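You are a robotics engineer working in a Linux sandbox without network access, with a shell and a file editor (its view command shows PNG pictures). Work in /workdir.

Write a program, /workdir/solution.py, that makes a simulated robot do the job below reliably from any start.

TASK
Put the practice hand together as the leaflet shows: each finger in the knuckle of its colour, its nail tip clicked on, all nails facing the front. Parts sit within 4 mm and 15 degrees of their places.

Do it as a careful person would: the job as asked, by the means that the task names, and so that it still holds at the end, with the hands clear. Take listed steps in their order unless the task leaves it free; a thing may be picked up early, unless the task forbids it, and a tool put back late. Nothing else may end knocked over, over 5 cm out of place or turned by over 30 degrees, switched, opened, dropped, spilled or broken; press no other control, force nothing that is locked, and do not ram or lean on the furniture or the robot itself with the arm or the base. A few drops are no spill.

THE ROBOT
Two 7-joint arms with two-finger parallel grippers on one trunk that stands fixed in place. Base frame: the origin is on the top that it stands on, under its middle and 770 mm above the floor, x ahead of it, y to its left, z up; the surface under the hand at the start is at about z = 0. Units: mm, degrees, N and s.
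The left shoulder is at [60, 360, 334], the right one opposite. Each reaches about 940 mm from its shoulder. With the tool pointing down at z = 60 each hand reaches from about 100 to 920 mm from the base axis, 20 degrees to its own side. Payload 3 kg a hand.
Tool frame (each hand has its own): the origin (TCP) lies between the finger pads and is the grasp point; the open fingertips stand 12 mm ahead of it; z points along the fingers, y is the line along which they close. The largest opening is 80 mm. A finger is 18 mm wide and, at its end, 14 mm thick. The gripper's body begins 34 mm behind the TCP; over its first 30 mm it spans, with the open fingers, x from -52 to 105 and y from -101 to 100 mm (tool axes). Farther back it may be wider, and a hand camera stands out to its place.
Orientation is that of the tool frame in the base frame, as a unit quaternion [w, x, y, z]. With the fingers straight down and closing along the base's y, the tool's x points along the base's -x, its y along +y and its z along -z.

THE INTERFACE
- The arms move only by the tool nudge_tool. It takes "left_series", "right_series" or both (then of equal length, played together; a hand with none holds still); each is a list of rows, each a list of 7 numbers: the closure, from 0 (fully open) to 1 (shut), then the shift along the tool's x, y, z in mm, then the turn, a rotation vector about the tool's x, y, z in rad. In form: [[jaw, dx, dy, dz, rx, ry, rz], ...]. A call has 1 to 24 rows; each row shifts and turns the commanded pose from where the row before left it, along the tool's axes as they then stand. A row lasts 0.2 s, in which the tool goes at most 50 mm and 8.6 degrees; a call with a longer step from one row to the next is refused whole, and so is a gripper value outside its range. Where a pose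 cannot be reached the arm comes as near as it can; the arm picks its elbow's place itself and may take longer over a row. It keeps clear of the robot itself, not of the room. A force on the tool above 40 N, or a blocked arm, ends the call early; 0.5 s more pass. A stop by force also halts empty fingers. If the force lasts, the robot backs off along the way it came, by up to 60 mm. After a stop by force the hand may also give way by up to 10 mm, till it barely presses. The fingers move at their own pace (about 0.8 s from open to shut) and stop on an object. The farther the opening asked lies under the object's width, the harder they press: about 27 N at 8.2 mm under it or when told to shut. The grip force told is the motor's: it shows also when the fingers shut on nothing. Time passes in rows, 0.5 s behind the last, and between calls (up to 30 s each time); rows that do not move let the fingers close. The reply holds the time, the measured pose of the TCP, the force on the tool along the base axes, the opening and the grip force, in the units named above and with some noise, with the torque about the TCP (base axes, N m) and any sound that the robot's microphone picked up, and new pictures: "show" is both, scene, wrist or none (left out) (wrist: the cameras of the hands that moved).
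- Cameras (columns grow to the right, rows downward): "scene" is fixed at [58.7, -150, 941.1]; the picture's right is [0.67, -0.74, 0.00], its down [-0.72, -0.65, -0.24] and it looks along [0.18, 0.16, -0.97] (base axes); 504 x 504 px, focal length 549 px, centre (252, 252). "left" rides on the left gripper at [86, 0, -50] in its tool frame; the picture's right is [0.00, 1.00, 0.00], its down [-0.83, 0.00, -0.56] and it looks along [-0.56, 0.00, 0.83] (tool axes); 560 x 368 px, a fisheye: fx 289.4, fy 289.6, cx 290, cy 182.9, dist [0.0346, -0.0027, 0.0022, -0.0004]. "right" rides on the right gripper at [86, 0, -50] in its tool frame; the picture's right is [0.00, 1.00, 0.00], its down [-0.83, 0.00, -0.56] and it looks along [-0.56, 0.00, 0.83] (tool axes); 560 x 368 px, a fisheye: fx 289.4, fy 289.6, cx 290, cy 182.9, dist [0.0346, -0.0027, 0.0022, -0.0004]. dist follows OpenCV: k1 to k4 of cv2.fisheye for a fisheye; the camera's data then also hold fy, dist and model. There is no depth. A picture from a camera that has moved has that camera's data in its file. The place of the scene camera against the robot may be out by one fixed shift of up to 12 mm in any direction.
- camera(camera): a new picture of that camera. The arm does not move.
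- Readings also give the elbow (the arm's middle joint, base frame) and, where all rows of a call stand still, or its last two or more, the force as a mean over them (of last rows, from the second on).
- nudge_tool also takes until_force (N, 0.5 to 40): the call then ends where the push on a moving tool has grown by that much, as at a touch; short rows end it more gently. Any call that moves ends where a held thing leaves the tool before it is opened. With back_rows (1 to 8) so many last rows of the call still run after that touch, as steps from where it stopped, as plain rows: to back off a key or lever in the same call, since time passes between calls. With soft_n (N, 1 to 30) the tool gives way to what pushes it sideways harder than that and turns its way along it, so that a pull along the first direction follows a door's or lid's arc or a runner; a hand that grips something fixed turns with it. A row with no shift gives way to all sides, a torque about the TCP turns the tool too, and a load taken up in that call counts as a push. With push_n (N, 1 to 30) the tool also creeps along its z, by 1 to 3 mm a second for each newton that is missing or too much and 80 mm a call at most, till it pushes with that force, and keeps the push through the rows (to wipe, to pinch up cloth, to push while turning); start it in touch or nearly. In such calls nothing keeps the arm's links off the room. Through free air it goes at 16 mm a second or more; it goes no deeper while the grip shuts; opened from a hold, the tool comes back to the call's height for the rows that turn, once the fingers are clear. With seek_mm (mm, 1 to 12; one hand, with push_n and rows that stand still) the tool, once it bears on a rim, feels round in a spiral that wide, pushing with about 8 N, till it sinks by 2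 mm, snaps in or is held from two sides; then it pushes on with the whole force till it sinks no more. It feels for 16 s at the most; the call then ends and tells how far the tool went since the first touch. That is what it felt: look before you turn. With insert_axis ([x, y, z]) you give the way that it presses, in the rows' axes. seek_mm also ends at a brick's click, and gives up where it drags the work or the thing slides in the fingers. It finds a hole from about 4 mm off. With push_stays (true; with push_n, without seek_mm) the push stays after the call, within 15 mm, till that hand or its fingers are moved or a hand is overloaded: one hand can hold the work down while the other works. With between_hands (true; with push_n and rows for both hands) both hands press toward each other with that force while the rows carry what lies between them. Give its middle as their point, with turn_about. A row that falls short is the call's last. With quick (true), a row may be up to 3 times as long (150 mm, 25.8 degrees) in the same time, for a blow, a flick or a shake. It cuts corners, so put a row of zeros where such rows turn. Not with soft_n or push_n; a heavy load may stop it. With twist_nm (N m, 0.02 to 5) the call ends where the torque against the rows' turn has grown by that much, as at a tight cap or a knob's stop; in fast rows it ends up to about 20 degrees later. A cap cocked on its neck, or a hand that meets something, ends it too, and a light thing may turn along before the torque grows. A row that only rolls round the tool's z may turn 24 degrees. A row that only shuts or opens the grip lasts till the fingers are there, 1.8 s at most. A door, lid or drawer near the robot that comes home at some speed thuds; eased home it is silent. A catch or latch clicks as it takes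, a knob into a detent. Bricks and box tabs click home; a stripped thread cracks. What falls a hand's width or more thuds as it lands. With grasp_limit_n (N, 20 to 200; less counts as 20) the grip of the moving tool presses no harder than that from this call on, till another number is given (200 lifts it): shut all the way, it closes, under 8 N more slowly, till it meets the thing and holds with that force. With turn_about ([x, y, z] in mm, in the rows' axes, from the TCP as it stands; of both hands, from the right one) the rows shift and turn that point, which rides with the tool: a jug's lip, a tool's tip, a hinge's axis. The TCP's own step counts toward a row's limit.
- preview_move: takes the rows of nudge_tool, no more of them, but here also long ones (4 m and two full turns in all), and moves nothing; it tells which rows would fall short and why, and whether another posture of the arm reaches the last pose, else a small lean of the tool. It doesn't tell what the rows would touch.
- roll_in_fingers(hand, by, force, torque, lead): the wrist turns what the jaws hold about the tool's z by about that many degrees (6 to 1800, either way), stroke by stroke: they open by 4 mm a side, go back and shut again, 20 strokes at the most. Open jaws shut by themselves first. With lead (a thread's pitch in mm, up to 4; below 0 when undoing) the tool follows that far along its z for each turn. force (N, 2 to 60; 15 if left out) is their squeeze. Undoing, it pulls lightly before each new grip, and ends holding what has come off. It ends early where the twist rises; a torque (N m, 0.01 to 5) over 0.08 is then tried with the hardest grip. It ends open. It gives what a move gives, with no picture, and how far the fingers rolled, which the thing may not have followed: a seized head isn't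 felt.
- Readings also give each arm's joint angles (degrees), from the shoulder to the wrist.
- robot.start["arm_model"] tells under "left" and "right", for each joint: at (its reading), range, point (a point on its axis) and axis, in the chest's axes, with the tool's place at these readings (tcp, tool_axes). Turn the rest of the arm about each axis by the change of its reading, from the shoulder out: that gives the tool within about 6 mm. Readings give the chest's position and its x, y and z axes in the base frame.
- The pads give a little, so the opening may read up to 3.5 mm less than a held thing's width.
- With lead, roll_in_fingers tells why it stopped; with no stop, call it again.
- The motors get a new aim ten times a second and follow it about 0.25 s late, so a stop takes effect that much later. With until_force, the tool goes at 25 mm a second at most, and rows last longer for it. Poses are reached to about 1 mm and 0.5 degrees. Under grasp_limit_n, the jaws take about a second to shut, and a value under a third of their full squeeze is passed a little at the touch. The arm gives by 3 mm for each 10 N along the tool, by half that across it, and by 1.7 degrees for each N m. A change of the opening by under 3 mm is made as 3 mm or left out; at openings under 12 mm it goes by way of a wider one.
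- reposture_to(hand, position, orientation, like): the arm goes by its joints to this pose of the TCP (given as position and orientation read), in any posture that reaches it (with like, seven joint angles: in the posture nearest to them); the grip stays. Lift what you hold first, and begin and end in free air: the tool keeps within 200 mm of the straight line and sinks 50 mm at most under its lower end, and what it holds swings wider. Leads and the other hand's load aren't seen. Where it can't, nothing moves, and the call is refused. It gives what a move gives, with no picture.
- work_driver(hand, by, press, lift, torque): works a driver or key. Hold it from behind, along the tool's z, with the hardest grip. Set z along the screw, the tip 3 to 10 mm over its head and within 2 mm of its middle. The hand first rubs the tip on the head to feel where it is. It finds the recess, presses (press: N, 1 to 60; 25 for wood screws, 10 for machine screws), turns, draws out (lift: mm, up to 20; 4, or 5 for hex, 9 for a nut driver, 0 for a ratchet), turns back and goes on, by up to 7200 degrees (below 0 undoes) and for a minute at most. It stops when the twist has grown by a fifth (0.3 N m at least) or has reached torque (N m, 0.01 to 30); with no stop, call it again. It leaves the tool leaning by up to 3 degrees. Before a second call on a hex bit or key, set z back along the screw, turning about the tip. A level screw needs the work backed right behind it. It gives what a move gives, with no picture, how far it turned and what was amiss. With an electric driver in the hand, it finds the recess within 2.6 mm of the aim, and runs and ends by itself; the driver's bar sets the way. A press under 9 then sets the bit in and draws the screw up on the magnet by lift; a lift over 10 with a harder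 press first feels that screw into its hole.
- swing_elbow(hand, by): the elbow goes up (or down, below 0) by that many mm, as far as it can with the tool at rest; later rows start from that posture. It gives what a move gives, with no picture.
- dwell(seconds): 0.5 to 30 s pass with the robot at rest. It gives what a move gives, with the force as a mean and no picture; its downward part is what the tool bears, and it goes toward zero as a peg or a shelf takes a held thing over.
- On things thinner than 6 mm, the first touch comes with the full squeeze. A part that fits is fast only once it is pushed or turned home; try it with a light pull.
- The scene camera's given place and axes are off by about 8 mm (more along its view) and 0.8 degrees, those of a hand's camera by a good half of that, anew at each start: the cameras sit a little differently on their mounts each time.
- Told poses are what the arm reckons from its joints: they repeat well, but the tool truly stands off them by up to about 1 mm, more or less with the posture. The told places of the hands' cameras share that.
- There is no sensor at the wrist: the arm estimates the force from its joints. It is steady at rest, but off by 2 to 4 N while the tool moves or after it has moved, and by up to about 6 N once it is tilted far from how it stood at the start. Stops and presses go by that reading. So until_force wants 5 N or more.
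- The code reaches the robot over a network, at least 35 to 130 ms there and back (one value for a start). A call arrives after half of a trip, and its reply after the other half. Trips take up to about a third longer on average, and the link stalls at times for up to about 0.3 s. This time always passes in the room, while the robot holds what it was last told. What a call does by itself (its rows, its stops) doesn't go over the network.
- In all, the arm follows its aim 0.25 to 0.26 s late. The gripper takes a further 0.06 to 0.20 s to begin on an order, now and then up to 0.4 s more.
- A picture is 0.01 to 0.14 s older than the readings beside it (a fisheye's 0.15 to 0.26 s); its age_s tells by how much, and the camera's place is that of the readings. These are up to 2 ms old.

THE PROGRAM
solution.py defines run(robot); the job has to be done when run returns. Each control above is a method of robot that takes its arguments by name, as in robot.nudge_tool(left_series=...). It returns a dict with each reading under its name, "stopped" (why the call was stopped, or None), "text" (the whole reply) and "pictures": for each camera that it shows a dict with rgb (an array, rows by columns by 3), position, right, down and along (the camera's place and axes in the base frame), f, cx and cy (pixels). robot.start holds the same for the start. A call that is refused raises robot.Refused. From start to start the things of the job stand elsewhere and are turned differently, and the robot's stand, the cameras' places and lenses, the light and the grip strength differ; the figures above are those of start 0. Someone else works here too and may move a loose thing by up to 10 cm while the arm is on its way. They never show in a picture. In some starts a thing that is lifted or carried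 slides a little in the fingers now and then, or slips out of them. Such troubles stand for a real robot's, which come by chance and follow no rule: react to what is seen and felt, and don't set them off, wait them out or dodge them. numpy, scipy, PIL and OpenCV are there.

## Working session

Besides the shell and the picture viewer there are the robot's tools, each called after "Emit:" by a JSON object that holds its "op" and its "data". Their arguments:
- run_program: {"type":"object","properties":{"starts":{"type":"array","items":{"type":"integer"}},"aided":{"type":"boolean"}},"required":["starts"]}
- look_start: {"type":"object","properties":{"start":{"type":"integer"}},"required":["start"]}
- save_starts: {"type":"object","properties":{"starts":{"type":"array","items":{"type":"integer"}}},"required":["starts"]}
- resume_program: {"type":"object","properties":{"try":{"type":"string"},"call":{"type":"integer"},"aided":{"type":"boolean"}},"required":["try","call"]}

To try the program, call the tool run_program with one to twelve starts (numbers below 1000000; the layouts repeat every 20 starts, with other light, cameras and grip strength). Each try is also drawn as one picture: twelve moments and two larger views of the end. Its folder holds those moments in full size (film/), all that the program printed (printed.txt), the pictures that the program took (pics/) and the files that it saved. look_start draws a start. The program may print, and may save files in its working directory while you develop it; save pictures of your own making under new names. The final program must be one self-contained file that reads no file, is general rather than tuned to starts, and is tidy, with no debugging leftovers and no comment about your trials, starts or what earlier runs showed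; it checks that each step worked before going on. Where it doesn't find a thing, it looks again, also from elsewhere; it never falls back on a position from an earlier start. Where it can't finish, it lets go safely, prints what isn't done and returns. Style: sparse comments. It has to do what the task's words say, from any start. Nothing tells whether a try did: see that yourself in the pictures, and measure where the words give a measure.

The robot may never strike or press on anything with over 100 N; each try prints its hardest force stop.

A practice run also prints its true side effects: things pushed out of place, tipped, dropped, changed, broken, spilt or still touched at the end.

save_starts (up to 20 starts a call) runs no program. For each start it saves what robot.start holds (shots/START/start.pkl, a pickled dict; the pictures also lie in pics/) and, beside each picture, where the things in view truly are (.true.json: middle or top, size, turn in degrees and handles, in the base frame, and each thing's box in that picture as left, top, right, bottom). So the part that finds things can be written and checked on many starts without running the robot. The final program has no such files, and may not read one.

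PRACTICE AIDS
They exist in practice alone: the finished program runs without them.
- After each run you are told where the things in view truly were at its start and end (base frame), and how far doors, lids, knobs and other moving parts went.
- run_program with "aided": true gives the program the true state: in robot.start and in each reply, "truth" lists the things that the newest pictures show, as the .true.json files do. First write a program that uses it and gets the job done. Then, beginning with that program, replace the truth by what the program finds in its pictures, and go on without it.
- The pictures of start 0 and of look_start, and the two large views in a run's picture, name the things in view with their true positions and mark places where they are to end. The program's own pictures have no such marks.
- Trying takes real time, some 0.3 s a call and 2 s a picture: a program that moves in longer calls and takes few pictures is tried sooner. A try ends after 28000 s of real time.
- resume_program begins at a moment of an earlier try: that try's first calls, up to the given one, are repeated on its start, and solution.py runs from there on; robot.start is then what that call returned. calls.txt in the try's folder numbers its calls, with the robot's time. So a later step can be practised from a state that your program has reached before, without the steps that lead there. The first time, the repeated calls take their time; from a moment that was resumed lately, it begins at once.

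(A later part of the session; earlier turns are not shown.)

```bash
cd /workdir && ls -la . src dev
```

```text
.:
total 68
drwxr-xr-x  9 agent agent  4096 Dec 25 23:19 .
drwxr-xr-x 22 root  root   4096 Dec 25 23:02 ..
drwxr-xr-x  2 agent agent  4096 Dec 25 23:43 dev
drwxr-xr-x  2 agent agent  4096 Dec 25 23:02 pics
drwxr-xr-x  9 agent agent  4096 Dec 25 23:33 runs
drwxr-xr-x 22 agent agent  4096 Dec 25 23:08 shots
-rw-r--r--  1 agent agent 28023 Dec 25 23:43 solution.py
drwxr-xr-x  2 agent agent  4096 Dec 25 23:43 src
drwxr-xr-x  3 agent agent  4096 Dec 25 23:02 start0
drwxr-xr-x  2 agent agent  4096 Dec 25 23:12 v

dev:
total 80
drwxr-xr-x 2 agent agent  4096 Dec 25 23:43 .
drwxr-xr-x 9 agent agent  4096 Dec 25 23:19 ..
-rw-r--r-- 1 agent agent  4757 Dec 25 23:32 base.py
-rw-r--r-- 1 agent agent   973 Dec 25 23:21 cal0.py
-rw-r--r-- 1 agent agent  1180 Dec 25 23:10 e1.py
-rw-r--r-- 1 agent agent  1461 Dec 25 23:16 e2.py
-rw-r--r-- 1 agent agent  1977 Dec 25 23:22 e3.py
-rw-r--r-- 1 agent agent  1695 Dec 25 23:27 e4.py
-rw-r--r-- 1 agent agent  2763 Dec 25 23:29 e5.py
-rw-r--r-- 1 agent agent  2834 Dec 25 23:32 e6.py
-rw-r--r-- 1 agent agent  1928 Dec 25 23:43 e7.py
-rw-r--r-- 1 agent agent 11420 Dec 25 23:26 fit0.py
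-rw-r--r-- 1 agent agent   669 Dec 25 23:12 mont.py
-rw-r--r-- 1 agent agent   457 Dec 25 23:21 mount0.pkl
-rw-r--r-- 1 agent agent   361 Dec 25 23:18 show.py
-rw-r--r-- 1 agent agent   483 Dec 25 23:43 t.py
-rw-r--r-- 1 agent agent   709 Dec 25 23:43 truth.py

src:
total 48
drwxr-xr-x 2 agent agent 4096 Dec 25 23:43 .
drwxr-xr-x 9 agent agent 4096 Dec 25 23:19 ..
-rw-r--r-- 1 agent agent 1467 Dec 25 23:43 a_math.py
-rw-r--r-- 1 agent agent 8779 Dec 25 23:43 b_shapes.py
-rw-r--r-- 1 agent agent  512 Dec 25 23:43 c_vision.py
-rw-r--r-- 1 agent agent 8288 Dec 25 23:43 d_arm.py
-rw-r--r-- 1 agent agent 6340 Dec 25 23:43 e_room.py
```

```bash
cd /workdir && cat src/a_math.py src/b_shapes.py src/c_vision.py
```

```text
import copy
import functools
import itertools
from collections import namedtuple

import cv2
import numpy as np
from scipy.spatial import ConvexHull, cKDTree
from scipy.spatial.transform import Rotation

X, Y, Z = np.eye(3)


def unit(v):
    v = np.asarray(v, float)
    return v / np.linalg.norm(v, axis=-1, keepdims=True)


def norm(v):
    return float(np.linalg.norm(v))


def rotation(vector):
    return cv2.Rodrigues(np.asarray(vector, float))[0]


class Pose:
    """A rigid transform; `a @ b` chains two, `a(points)` moves points."""

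    def __init__(self, p=(0, 0, 0), R=np.eye(3)):
        self.p, self.R = np.array(p, float), np.array(R, float)

    def __matmul__(self, other):
        return Pose(self.R @ other.p + self.p, self.R @ other.R)

    def __call__(self, points):
        return np.asarray(points, float) @ self.R.T + self.p

    @property
    def inv(self):
        return Pose(-self.R.T @ self.p, self.R.T)

    @property
    def rotvec(self):
        return Rotation.from_matrix(self.R).as_rotvec()

    @property
    def angle(self):
        return np.degrees(np.arccos(np.clip((np.trace(self.R) - 1) / 2, -1, 1)))

    def nudged(self, step):
        return self @ Pose(step[:3], rotation(step[3:]))

    def step_to(self, other):
        d = self.inv @ other
        return np.r_[d.p, d.rotvec]


def shift(x=0, y=0, z=0):
    return Pose((x, y, z))


def turn(axis, degrees):
    return Pose(R=rotation(np.radians(degrees) * axis))


# Shapes. A part's z runs from its foot to its top and its nail faces -y.

NONE, SKIN, WHITE, DARK, RED, YELLOW, GREEN, BLUE, PURPLE, JAW = range(10)
Digit = namedtuple("Digit", "name colour radius length tip_radius knuckle_radius x z fan")
DIGITS = [
    Digit("middle", GREEN, 9.2, 57.0, 8.75, 10.35, -11.0, 131.0, 0),
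    Digit("ring", BLUE, 8.8, 51.0, 8.35, 9.95, 14.0, 128.0, 6),
    Digit("index", YELLOW, 9.0, 47.0, 8.6, 10.2, -35.8, 127.0, -8),
    Digit("little", PURPLE, 8.2, 35.0, 7.8, 9.4, 38.0, 119.0, 14),
    Digit("thumb", RED, 10.1, 25.0, 9.5, 11.3, -63.6, 90.0, -33),
]
ROOT_PEG, TOP_PEG, TIP_BODY = 14.3, 8.0, 27.7
FACET = 22.5


def box(x, y, z):
    return np.array(list(itertools.product(x, y, z)), float)


def lathe(profile, sides=24):
    a = np.arange(sides) * 2 * np.pi / sides
    grow = 2 / (1 + np.cos(np.pi / sides))
    return np.array([(grow * r * np.cos(b), grow * r * np.sin(b), z) for z, r in profile for b in a])


def keyed(radius, flat, heights):
    """An octagonal prism with a flat at the back: the shape of pegs and sockets."""
    a = np.radians([180, 225, 270, 315, 360])
    half = radius - flat * np.tan(np.pi / 8)
    outline = [*zip(radius * np.cos(a), radius * np.sin(a)), (half, flat), (-half, flat)]
    return np.array([(x, y, z) for x, y in outline for z in heights])


class Piece:
    """A convex solid of one material, perhaps with a dark hole in its face."""

    def __init__(self, label, corners, hole=None):
        self.hull = ConvexHull(corners)
        self.label, self.hole = label, hole
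        self.corners = self.hull.points[self.hull.vertices]
        planes = self.hull.equations
        self.planes = planes[np.unique(planes.round(4), axis=0, return_index=True)[1]].astype(np.float32)
        self.centre = (self.corners.max(0) + self.corners.min(0)) / 2
        self.radius = np.linalg.norm(self.corners - self.centre, axis=1).max()

    def gap(self, points):
        return (points.astype(np.float32) @ self.planes[:, :3].T + self.planes[:, 3]).max(1)

    def labels(self, points):
        if self.hole is None:
            return np.full(len(points), self.label)
        return np.where(self.hole.gap(points) < 0, DARK, self.label)

    def hit(self, origin, rays):
        """The distance along each ray to the piece, inf for a miss."""
        distance = np.full(len(rays), np.inf)
        c = self.centre - origin
        near = np.flatnonzero(c @ c - (rays @ c) ** 2 < self.radius ** 2)
        inside = -(self.planes[:, :3] @ origin + self.planes[:, 3]).astype(np.float32)
        if len(near) and (inside < 0).any():
            inverse = rays[near].astype(np.float32) @ self.planes[:, :3].T / (inside + 1e-9)
            enter, leave = inverse[:, inside < 0].min(1), inverse[:, inside >= 0].max(1)
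            ok = (enter > 0) & (enter > leave)
            distance[near[ok]] = 1 / enter[ok]
        return distance

    def sample(self, spacing):
        """Points and normals spread evenly over the surface."""
        tri = self.hull.points[self.hull.simplices]
        area = np.linalg.norm(np.cross(tri[:, 1] - tri[:, 0], tri[:, 2] - tri[:, 0]), axis=1) / 2
        k = np.arange(int(area.sum() / spacing ** 2)) + 0.5
        face = np.searchsorted(np.cumsum(area), k * spacing ** 2)
        u, v = np.sqrt(k * 0.7548777 % 1), k * 0.5698403 % 1
        return np.einsum("nk,nkj->nj", np.c_[1 - u, u * v, u - u * v], tri[face]), self.hull.equations[face, :3]


class Shape:
    def __init__(self, pieces, spacing):
        self.pieces, self.spacing = pieces, spacing
        self.corners = np.vstack([p.corners for p in pieces])
        self.centre = (self.corners.max(0) + self.corners.min(0)) / 2
        self.radius = np.linalg.norm(self.corners - self.centre, axis=1).max()
        found = []
        for piece in pieces:
            points, normals = piece.sample(spacing)
            shown = self.gap(points + 0.1 * normals) > 0
            found.append((points[shown], normals[shown], piece.labels(points[shown])))
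        self.points, self.normals, self.labels = map(np.concatenate, zip(*found))
        self.probes = np.vstack([self.points] + [p.corners[::1 + len(p.corners) // 40] for p in pieces])

    def gap(self, points):
        return np.min([p.gap(points) for p in self.pieces], axis=0)


class Thing:
    def __init__(self, name, shape, pose=None):
        self.name, self.shape, self.pose = name, shape, pose

    def at(self, pose):
        other = copy.copy(self)
        other.pose = pose
        return other

    @property
    def centre(self):
        return self.pose(self.shape.centre)

    def gap(self, other, limit=40.0):
        """The free distance to another thing, as far as it is under the limit."""
        if norm(self.centre - other.centre) > self.shape.radius + other.shape.radius + limit:
            return limit
        for a, b in ((self, other), (other, self)):
            points = (a.pose.inv @ b.pose)(b.shape.probes)
            low, high = a.shape.corners.min(0) - limit, a.shape.corners.max(0) + limit
            points = points[((points > low) & (points < high)).all(1)]
            if len(points):
                limit = min(limit, float(a.shape.gap(points).min()))
        return limit


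class Part(Thing):
    """A finger or a nail tip."""

    def __init__(self, digit, is_tip):
        shape = tip_shape(digit) if is_tip else finger_shape(digit)
        super().__init__(digit.name + (" nail tip" if is_tip else " finger"), shape)
        self.digit, self.is_tip = digit, is_tip
        self.radius = digit.tip_radius if is_tip else digit.radius
        self.length = TIP_BODY if is_tip else digit.length
        self.hold_height = 22.5 if is_tip else digit.length - 2
        self.travel = TOP_PEG if is_tip else ROOT_PEG
        self.seat = knuckle(digit) @ shift(z=digit.length if is_tip else 0)
        self.seated = False


def knuckle(digit):
    return shift(digit.x, 0, digit.z) @ turn(Y, digit.fan)


def finger_shape(digit):
    r, length = digit.radius, digit.length
    return Shape([
        Piece(SKIN, lathe([(0, r), (0.38 * length, r + 0.15), (0.55 * length, r + 0.4), (length, r - 0.8)])),
        Piece(digit.colour, lathe([(1, r + 0.3), (5, r + 0.3)])),
        Piece(WHITE, keyed(4.3, 2.2, (length, length + TOP_PEG))),
        Piece(WHITE, keyed(5.6, 2.8, (-ROOT_PEG, 0))),
    ], 2.5)


def tip_shape(digit):
    r, k = digit.tip_radius, digit.tip_radius / 8.5
    sections = [(8.5, 2.8, 0.3, 0), (11, 6.5, 0.5, 2.1), (18, 7.5, 0.5, 3.2), (26, 7.2, 0.5, 3.1),
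                (33, 5.6, 0.4, 1.6), (36.3, 3.2, 0.1, 0.8), (38.1, 0.8, -0.3, 0.3)]
    nail = [(half * k * s, -r - ridge + (ridge + edge * k) * s * s, z)
            for z, half, ridge, edge in sections for s in np.linspace(-1, 1, 7)]
    body = lathe([(0, r), (14, r + 0.3), (22, r - 0.4 * k), (TIP_BODY, r - 3.3 * k)])
    return Shape([Piece(SKIN, body, hole=Piece(DARK, keyed(4.6, 2.4, (-1, 0.1)))), Piece(digit.colour, nail)], 2.5)


def hand_shape():
    def palm(rings):
        return np.vstack([lathe([(z, 1)]) * (a, b, 1) for z, a, b in rings])

    pieces = [Piece(DARK, box((-75, 75), (-55, 55), (0, 14))),
              Piece(SKIN, palm([(14, 31, 20), (36, 30, 18)])),
              Piece(SKIN, palm([(36, 30, 18), (62, 44, 17), (88, 47, 15), (98, 44, 13)]))]
    for digit in DIGITS:
        place, r = knuckle(digit), digit.knuckle_radius
        hole = Piece(DARK, place(keyed(5.93, 3.0, (-0.1, 1))))
        pieces.append(Piece(SKIN, place(lathe([(-32, r), (0, r)])), hole))
        pieces.append(Piece(digit.colour, place(lathe([(-4.9, r + 0.2), (-1, r + 0.2)]))))
    return Shape(pieces, 4)


def plate_shape(length, width, height):
    return Shape([Piece(DARK, box((-length / 2, length / 2), (-width / 2, width / 2), (0, height)))], 8)


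def leaflet_shape():
    side = [(0, 0), (134, 265), (193, 0)]
    return Shape([Piece(WHITE, [(x, y, z) for x in (-210, 210) for y, z in side])], 20)


@functools.lru_cache(None)
def gripper_shape(opening):
    half = opening / 2
    pieces = [Piece(JAW, np.vstack([box((-x, x), (-y, y), (z,)) for x, y, z in
                                    ((14, 98, -33), (25, 103, -70), (32, 103, -112))])),
              Piece(JAW, box((-53, -25), (-19, 19), (-86, -44)))]
    camera = [(73, -59), (90, -46), (112, -74), (93, -90), (25, -102), (25, -85)]
    pieces.append(Piece(JAW, [(x, y, z) for x, z in camera for y in (-15, 15)]))
    for s in (-1, 1):
        pieces.append(Piece(JAW, box((-9.5, 9.5), (s * half, s * (half + 14.5)), (-8.5, 11.5))))
        pieces.append(Piece(JAW, np.vstack([box((-10, 10), (s * (half + 8), s * (half + 16)), (-7,)),
                                            box((-12, 12), (s * (half + 13), s * (half + 29)), (-34, -24))])))
    return Shape(pieces, 8)


class Camera:
    def __init__(self, picture, tool):
        self.told = tool.inv @ Pose(picture["position"], picture_axes(picture))
        self.mount = Pose((86, 0, -50), self.told.R)


def picture_axes(picture):
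    return Rotation.from_matrix(np.array([picture["right"], picture["down"], picture["along"]]).T).as_matrix()

class View:
    def __init__(self, picture, arm):
        LOG.append(dict(side=arm.side,pic=picture,p=arm.pose.p,R=arm.pose.R,q=arm.q,opening=arm.opening,tag=TAG[0]))
LOG=[]; TAG=['']
```

```bash
cd /workdir && cat src/d_arm.py src/e_room.py dev/truth.py dev/e7.py
```

```text
# Arms: kinematics and moves.

DOWN = turn(Y, 180)
JOINT_MARGIN = np.radians([8, 6, 8, 5, 10, 8, 10])
LINK_RADII = np.array([74, 70, 66, 66, 66, 66, 66, 64, 64, 64, 64, 62, 55, 50, 56, 58, 55, 55, 62.0])
TRUNK_LINKS = 6


class Trouble(Exception):
    """A step did not go as planned."""


def turns(axis, angles):
    k = np.cross(np.eye(3), axis)
    return np.eye(3) + np.sin(angles)[:, None, None] * k + (1 - np.cos(angles))[:, None, None] * (k @ k)


class Chain:
    """The joints of one arm. Postures come in rows, many at a time."""

    def __init__(self, start, side):
        model = start["arm_model"][side]
        chest = Pose(start["chest position"], np.array(start["chest axes"]).T)
        self.zero, self.limits = np.radians(model["at"]), np.radians(model["range"])
        self.points, self.axes = chest(model["point"]), unit(model["axis"]) @ chest.R.T
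        self.tool = chest @ Pose(model["tcp"], Rotation.from_matrix(np.array(model["tool_axes"]).T).as_matrix())
        self.shoulder = self.points[1]

    def forward(self, q):
        R, t = np.tile(np.eye(3), (len(q), 1, 1)), np.zeros((len(q), 3))
        points, axes = [], []
        for i in range(7):
            points.append(R @ self.points[i] + t)
            axes.append(R @ self.axes[i])
            R = R @ turns(self.axes[i], q[:, i] - self.zero[i])
            t = points[-1] - R @ self.points[i]
        return R @ self.tool.p + t, R @ self.tool.R, np.stack(points, 1), np.stack(axes, 1)

    def pose(self, q):
        p, R, _, _ = self.forward(q[None])
        return Pose(p[0], R[0])

    def converge(self, pose, q, rounds, elbow=None):
        """Damped least squares from the postures q; tells which of them arrive."""
        q = q.copy()
        for _ in range(rounds):
            p, R, points, axes = self.forward(q)
            error = np.c_[(pose.p - p) / 300, Rotation.from_matrix(pose.R @ R.transpose(0, 2, 1)).as_rotvec()]
            J = np.concatenate([np.cross(axes, p[:, None] - points) / 300, axes], axis=2)
            arrived = np.linalg.norm(error, axis=1) < 2e-3
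            if elbow is not None:
                pull = np.cross(axes, points[:, 3:4] - points) * (np.arange(7) < 3)[:, None]
                J, error = np.concatenate([J, pull / 2000], axis=2), np.c_[error, (elbow - points[:, 3]) / 2000]
            elif arrived.all():
                break
            step = np.linalg.solve(J @ J.transpose(0, 2, 1) + 2e-4 * np.eye(7), J @ error[..., None])[..., 0]
            q += step / np.maximum(1, np.abs(step).max(1, keepdims=True) / 0.4)
            q[:, :6] = np.clip(q[:, :6], self.limits[:6, 0], self.limits[:6, 1])
        return q, arrived

    def slack(self, q):
        return (np.minimum(q - self.limits[:, 0], self.limits[:, 1] - q) - JOINT_MARGIN).min(-1)

    def postures(self, pose):
        """Postures that reach the pose, each with a measure of its awkwardness, best first."""
        reach = pose((0, 0, -207)) - self.shoulder
        side = unit(np.cross(Z, reach))
        up = unit(np.cross(reach, side))
        swing, twist = np.radians(list(itertools.product((0, -20, 20, -40, 40, -60, 60), (0, -100, 100)))).T
        elbow = self.shoulder + 0.4 * reach + 300 * (np.outer(np.cos(swing), up) + np.outer(np.sin(swing), side))
        q = np.tile([np.arctan2(reach[1], reach[0]) * self.axes[0, 2], -0.3, 0, 2.1, 0, 1.1, 0], (len(swing), 1))
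        q[:, 4] = twist
        q, arrived = self.converge(pose, self.converge(pose, q, 22, elbow)[0], 8)
        middle = self.limits[6].mean()
        q[:, 6] = (q[:, 6] - middle + np.pi) % (2 * np.pi) - np.pi + middle
        cost = np.abs(swing) + 0.3 * np.abs(q[:, 2]) + 0.3 * np.abs(q[:, 4]) + 4 * np.maximum(0, 0.2 - self.slack(q))
        found = []
        for i in np.argsort(cost):
            if arrived[i] and self.slack(q[i]) > 0 and all(np.abs(q[i] - other).max() > 0.1 for _, other in found):
                found.append((cost[i], q[i]))
        return found

    def follow(self, q, poses):
        """The postures that straight moves through the poses lead to, or None."""
        path, least = [], min(0, self.slack(q)) - 0.02
        for pose in poses:
            q, arrived = self.converge(pose, q.reshape(1, 7), 8)
            if not arrived[0] or self.slack(q[0]) < least:
                return None
            path.append(q[0])
        return path

    def spheres(self, q):
        """The middles of spheres, with LINK_RADII, that cover the links."""
        p, R, points, axes = (a[0] for a in self.forward(q[None]))
        shoulder, upper, elbow, wrist = points[1:5]
        along = axes[4] * np.sign(axes[4] @ (wrist - elbow))
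        return np.array(
            [shoulder - h * Z for h in (305, 260, 190, 110)]
            + [shoulder + s * axes[1] for s in (-58, 58)]
            + [shoulder + f * (upper - shoulder) for f in (0.4, 0.75)]
            + [elbow + s * axes[3] for s in (-55, 55)]
            + [wrist - d * along + s * axes[5] for d, s in ((370, 0), (270, 0), (180, 45), (90, 75), (0, 75), (0, 0))]
            + [p - d * R[:, 2] for d in (240, 190, 140)])


def between(a, b, step=25.0, degrees=8.0):
    """Poses along the straight move from a to b, ending with b."""
    d = a.step_to(b)
    n = int(np.ceil(max(1e-6, norm(d[:3]) / step, np.degrees(norm(d[3:])) / degrees)))
    return [a.nudged(d * k / n) for k in range(1, n + 1)]


class Arm:
    def __init__(self, robot, side):
        self.robot, self.side = robot, side
        self.chain = Chain(robot.start, side)
        self.read(robot.start)
        self.aim, self.jaw = self.pose, 1 - self.opening / 80
        self.camera = Camera(robot.start["pictures"][side], self.pose)
        self.load, self.hold = None, None

    def read(self, reply):
        w, x, y, z = reply[self.side + "_orientation"]
        self.pose = Pose(reply[self.side + "_position"], Rotation.from_quat([x, y, z, w]).as_matrix())
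        self.q = np.radians(reply[self.side + "_joint angles"])
        self.opening = reply[self.side + "_opening"]
        self.force = np.array(reply[self.side + "_force"])
        self.stopped, self.text = reply["stopped"], reply["text"]

    def gripper(self, pose=None, opening=None):
        return Thing("gripper", gripper_shape(round(self.opening if opening is None else opening)), pose or self.pose)

    def play(self, rows, **options):
        rows = [[float(np.clip(self.jaw, 0, 1)), *map(float, row)] for row in rows]
        self.read(self.robot.nudge_tool(**{self.side + "_series": rows}, **options))

    def line(self, goal, step=45.0, settle=1, **options):
        """Moves straight to the goal; tells whether it got there without a stop."""
        poses = [self.aim] + between(self.aim, goal, step) + [goal] * settle
        for i in range(0, len(poses) - 1, 24):
            leg = poses[i:i + 25]
            self.play([a.step_to(b) for a, b in zip(leg, leg[1:])], **options)
            if "lies on the row's line" in self.text:
                way = unit(goal.p - leg[0].p)
                self.aim = Pose(leg[0].p + way * (way @ (self.pose.p - leg[0].p)), goal.R)
                return False
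            if self.stopped or "out of reach" in self.text:
                self.aim = self.pose
                return False
            self.aim = leg[-1]
        return True

    def go(self, goal, step=45.0, **options):
        if not self.line(goal, step, **options):
            raise Trouble(f"the {self.side} arm was stopped: {self.stopped or 'out of reach'}")

    def swing(self, q, goal):
        x, y, z, w = Rotation.from_matrix(goal.R).as_quat().tolist()
        try:
            self.read(self.robot.reposture_to(hand=self.side, position=goal.p.tolist(), orientation=[w, x, y, z],
                                              like=np.degrees(q).tolist()))
        except self.robot.Refused as refusal:
            raise Trouble(f"the {self.side} arm cannot swing there: {refusal}")
        self.aim = self.pose if self.stopped else goal
        if self.stopped:
            raise Trouble(f"the {self.side} arm was stopped: {self.stopped}")

    def jaws(self, opening):
        self.jaw = 1 - opening / 80
        self.play(np.zeros((2, 6)))

    def look(self):
        return View(self.robot.camera(camera=self.side)["pictures"][self.side], self)


# The room: what stands where, and safe ways through it.

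Route = namedtuple("Route", "cost arm q poses")


class Room:
    def __init__(self, robot):
        self.arms = [Arm(robot, "left"), Arm(robot, "right")]
        self.hand = Thing("practice hand", hand_shape())
        self.block = Thing("finger block", plate_shape(170, 130, 20))
        self.board = Thing("nail tip board", plate_shape(170, 130, 12))
        self.leaflet = Thing("leaflet", leaflet_shape())
        self.fingers = [Part(digit, False) for digit in DIGITS]
        self.tips = [Part(digit, True) for digit in DIGITS]
        self.parts = self.fingers + self.tips
        self.posts = np.array([(25, 0, 40, 85)] + [(5, 0, z, 45) for z in range(130, 1000, 60)]
                              + [(*robot.start["pictures"]["scene"]["position"], 60)], float)
        self.rest = {}
        for arm in self.arms:
            outward = np.sign(arm.chain.shoulder[1])
            pose = Pose(arm.chain.shoulder + (250, 110 * outward, 230)) @ turn(Z, 25 * outward) @ DOWN
            self.rest[arm] = Route(0, arm, arm.chain.postures(pose)[0][1], [pose])

    def other(self, arm):
        return self.arms[arm is self.arms[0]]

    def things(self, *but):
        """All that is known to stand in the room."""
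        every = [self.hand, self.block, self.board, self.leaflet] + self.parts
        held = [arm.load for arm in self.arms]
        return [t for t in every if t.pose is not None and t not in held and t not in but]

    @property
    def cruise_height(self):
        tops = [t.pose(t.shape.corners)[:, 2].max() for t in self.things(self.leaflet)]
        return max(tops + [135]) + 45

    def room_gap(self, tool, things, limit=40.0):
        """The free distance from a gripper or a part to the table and the things."""
        gap = min(limit, tool.pose(tool.shape.corners)[:, 2].min())
        for thing in things:
            gap = thing.gap(tool, gap) if gap > 0 else gap
        return gap

    def arm_gap(self, arm, q, other_q):
        """The free distance from an arm in a posture to the robot itself and the large things."""
        other = self.other(arm)
        mine, theirs = arm.chain.spheres(q), other.chain.spheres(other_q)
        moving, radii = mine[TRUNK_LINKS:], LINK_RADII[TRUNK_LINKS:]
        balls = np.vstack([np.c_[theirs, LINK_RADII], self.posts])
        gaps = [(np.linalg.norm(moving[:, None] - balls[:, :3], axis=2) - radii[:, None] - balls[:, 3]).min(),
                (moving[:, 2] - radii).min()]
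        balls = np.vstack([balls, np.c_[mine, LINK_RADII][:TRUNK_LINKS + 2]])
        gripper = arm.gripper(arm.chain.pose(q), 40)
        gaps.append((cKDTree(gripper.pose(gripper.shape.probes)).query(balls[:, :3])[0] - balls[:, 3]).min())
        for thing in [other.gripper(other.chain.pose(other_q))] + self.things(self.block, self.board, *self.parts):
            gaps.append((thing.shape.gap(thing.pose.inv(moving)) - radii).min())
        return min(gaps)

    def route(self, arm, poses, other_q=None):
        """The best posture from which the arm can pass through the poses, while the other arm rests."""
        other_q = self.rest[self.other(arm)].q if other_q is None else other_q
        way = [p for a, b in zip(poses, poses[1:]) for p in between(a, b, 50, 15)]
        best = None
        for cost, q in arm.chain.postures(poses[0])[:7]:
            if best and best.cost < cost:
                break
            path = arm.chain.follow(q, way)
            if path is not None:
                gap = min(self.arm_gap(arm, step, other_q) for step in [q] + path[::-2])
                cost += max(0, 1 - gap / 30)
                if gap > 3 and (not best or cost < best.cost):
                    best = Route(cost, arm, q, poses)
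        return best

    def raised(self, pose, below=0.0):
        """The pose lifted till the gripper, and what hangs below it, clear all that stands on the table."""
        lowest = min(pose(gripper_shape(80).corners)[:, 2].min(), pose.p[2] - below)
        return Pose(pose.p + Z * max(0, self.cruise_height - lowest), pose.R)

    def is_clear(self, arm, postures, margin):
        other = self.other(arm)
        things = self.things() + [other.gripper()]
        for q in postures:
            pose = arm.chain.pose(q)
            tools = [arm.gripper(pose)] + ([arm.load.at(pose @ arm.hold)] if arm.load else [])
            if self.arm_gap(arm, q, other.q) < 0 or any(self.room_gap(t, things, margin) < margin for t in tools):
                return False
        return True

    def travel(self, route):
        """Brings the arm to the first pose of a route, in the route's posture."""
        arm, goal = route.arm, route.poses[0]
        path = arm.chain.follow(arm.q, between(arm.aim, goal))
        if path and np.abs(path[-1] - route.q).max() < 0.2 and self.is_clear(arm, path, 15):
            return arm.go(goal)
        arm.go(self.raised(arm.aim, 75 if arm.load else 0), settle=0)
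        for q in self.joint_path(arm, route.q):
            arm.swing(q, goal if q is route.q else arm.chain.pose(q))

    def joint_path(self, arm, goal):
        def steps(a, b, size):
            return np.linspace(a, b, 2 + int(np.abs((b - a) * (1, 1, 1, 1, 0.6, 0.6, 0.4)).max() / size))[1:]

        def higher(q, height):
            pose = arm.chain.pose(q)
            return arm.chain.converge(Pose(pose.p + height * Z, pose.R), q[None], 12)[0][0]

        middle, rest = (arm.q + goal) / 2, self.rest[arm].q
        detours = ([], [higher(middle, 80)], [higher(arm.q, 80), higher(goal, 80)],
                   [higher(arm.q, 170), higher(middle, 200), higher(goal, 170)], [higher(arm.q, 100), rest],
                   [higher(arm.q, 100), rest, higher(goal, 150)])
        for detour in detours:
            legs = list(zip([arm.q] + detour, detour + [goal]))
            if all(self.is_clear(arm, steps(a, b, 0.06), 12) for a, b in legs):
                return [q for a, b in legs for q in steps(a, b, 0.7)][:-1] + [goal]
        raise Trouble(f"the {arm.side} arm finds no clear way")

    def park(self, arm):
        if np.abs(arm.q - self.rest[arm].q).max() > 0.25:
            self.travel(self.rest[arm])

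    def take_over(self, route):
        """Parks the other arm and travels."""
        self.park(self.other(route.arm))
        self.travel(route)

import pickle, time
COL={'red':'thumb','yellow':'index','green':'middle','blue':'ring','purple':'little'}
def short(n):
    w=n.split()
    if w[0] in COL: return COL[w[0]]+' nail tip'
    if n=='practice thumb': return 'thumb finger'
    if w[-1]=='finger': return w[1]+' finger'
    if w[-1]=='leaflet': return 'leaflet'
    return n
class Spy:
    """records truth from every reply"""
    def __init__(s,robot):
        s._r=robot; s.start=robot.start; s.Refused=robot.Refused; s.truth={}; s._up(robot.start)
    def _up(s,o):
        for t in o.get('truth') or []: s.truth[short(t['name'])]=t
        return o
    def __getattr__(s,k):
        f=getattr(s._r,k)
        return lambda **kw: s._up(f(**kw))
def viewpoint(arm,target,dist,yaw,pitch):
    R=turn(Z,yaw)@DOWN@turn(Y,pitch)
    return Pose(np.array(target,float)-R(arm.camera.mount((0,0,dist))),R.R)
def run(robot):
    robot=Spy(robot); room=Room(robot); L,R=room.arms
    def snap(arm,target,dist,yaw,pitch,tag):
        t0=time.time(); TAG[0]=tag
        p=viewpoint(arm,target,dist,yaw,pitch)
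        if room.room_gap(arm.gripper(p),room.things())<20: print('blocked',tag); return
        r=room.route(arm,[p])
        if r is None: print('no route',tag,yaw); return
        try: room.take_over(r)
        except Trouble as e: print(tag,e); return
        arm.play(np.zeros((1,6))); arm.look()
        print(tag,arm.side,p.p.round(),np.degrees(r.q).round(),np.abs(np.degrees(arm.q-r.q)).max().round(1),arm.aim.step_to(arm.pose)[:3].round(1),round(time.time()-t0,1))
    for a in room.arms: a.go(Pose(a.aim.p+[-40,0,max(0,380-a.aim.p[2])],a.aim.R))
    T=robot.truth
    def setup():
        for t in (room.hand,room.block,room.board):
            if t.name in T: t.pose=shift(*T[t.name]['centre'][:2])@turn(Z,T[t.name]['yaw'])
        room.leaflet.pose=shift(*T['leaflet']['centre'][:2])@turn(Z,T['leaflet']['yaw'])@shift(y=-96.5)
    setup()
    for arm,s in ((L,-1),(R,1)):
        snap(arm,(320,0,0),390,0,15,'over')
        snap(arm,(290,230*s,0),330,60*s,15,'over')
        snap(arm,(290,230*s,0),330,150*s,10,'over')
        setup()
        pl=room.board if s<0 else room.block
        c=pl.pose.p+[0,0,25 if s<0 else 45]
        for yaw,pi in ((180,10),(90,15),(0,0)): snap(arm,c,200,yaw*s,pi,'board' if s<0 else 'block')
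        if s>0:
            c=np.array(T['thumb finger']['centre'])
            for yaw,pi in ((0,15),(90,15),(180,10)): snap(arm,c,180,yaw,pi,'thumb')
        snap(arm,room.hand.pose.p+[0,0,115],170,45*s,15,'hand')
    pickle.dump(dict(log=LOG,truth=dict(T),start={k:v for k,v in robot.start.items() if k!='truth'}),open('data.pkl','wb'))
```

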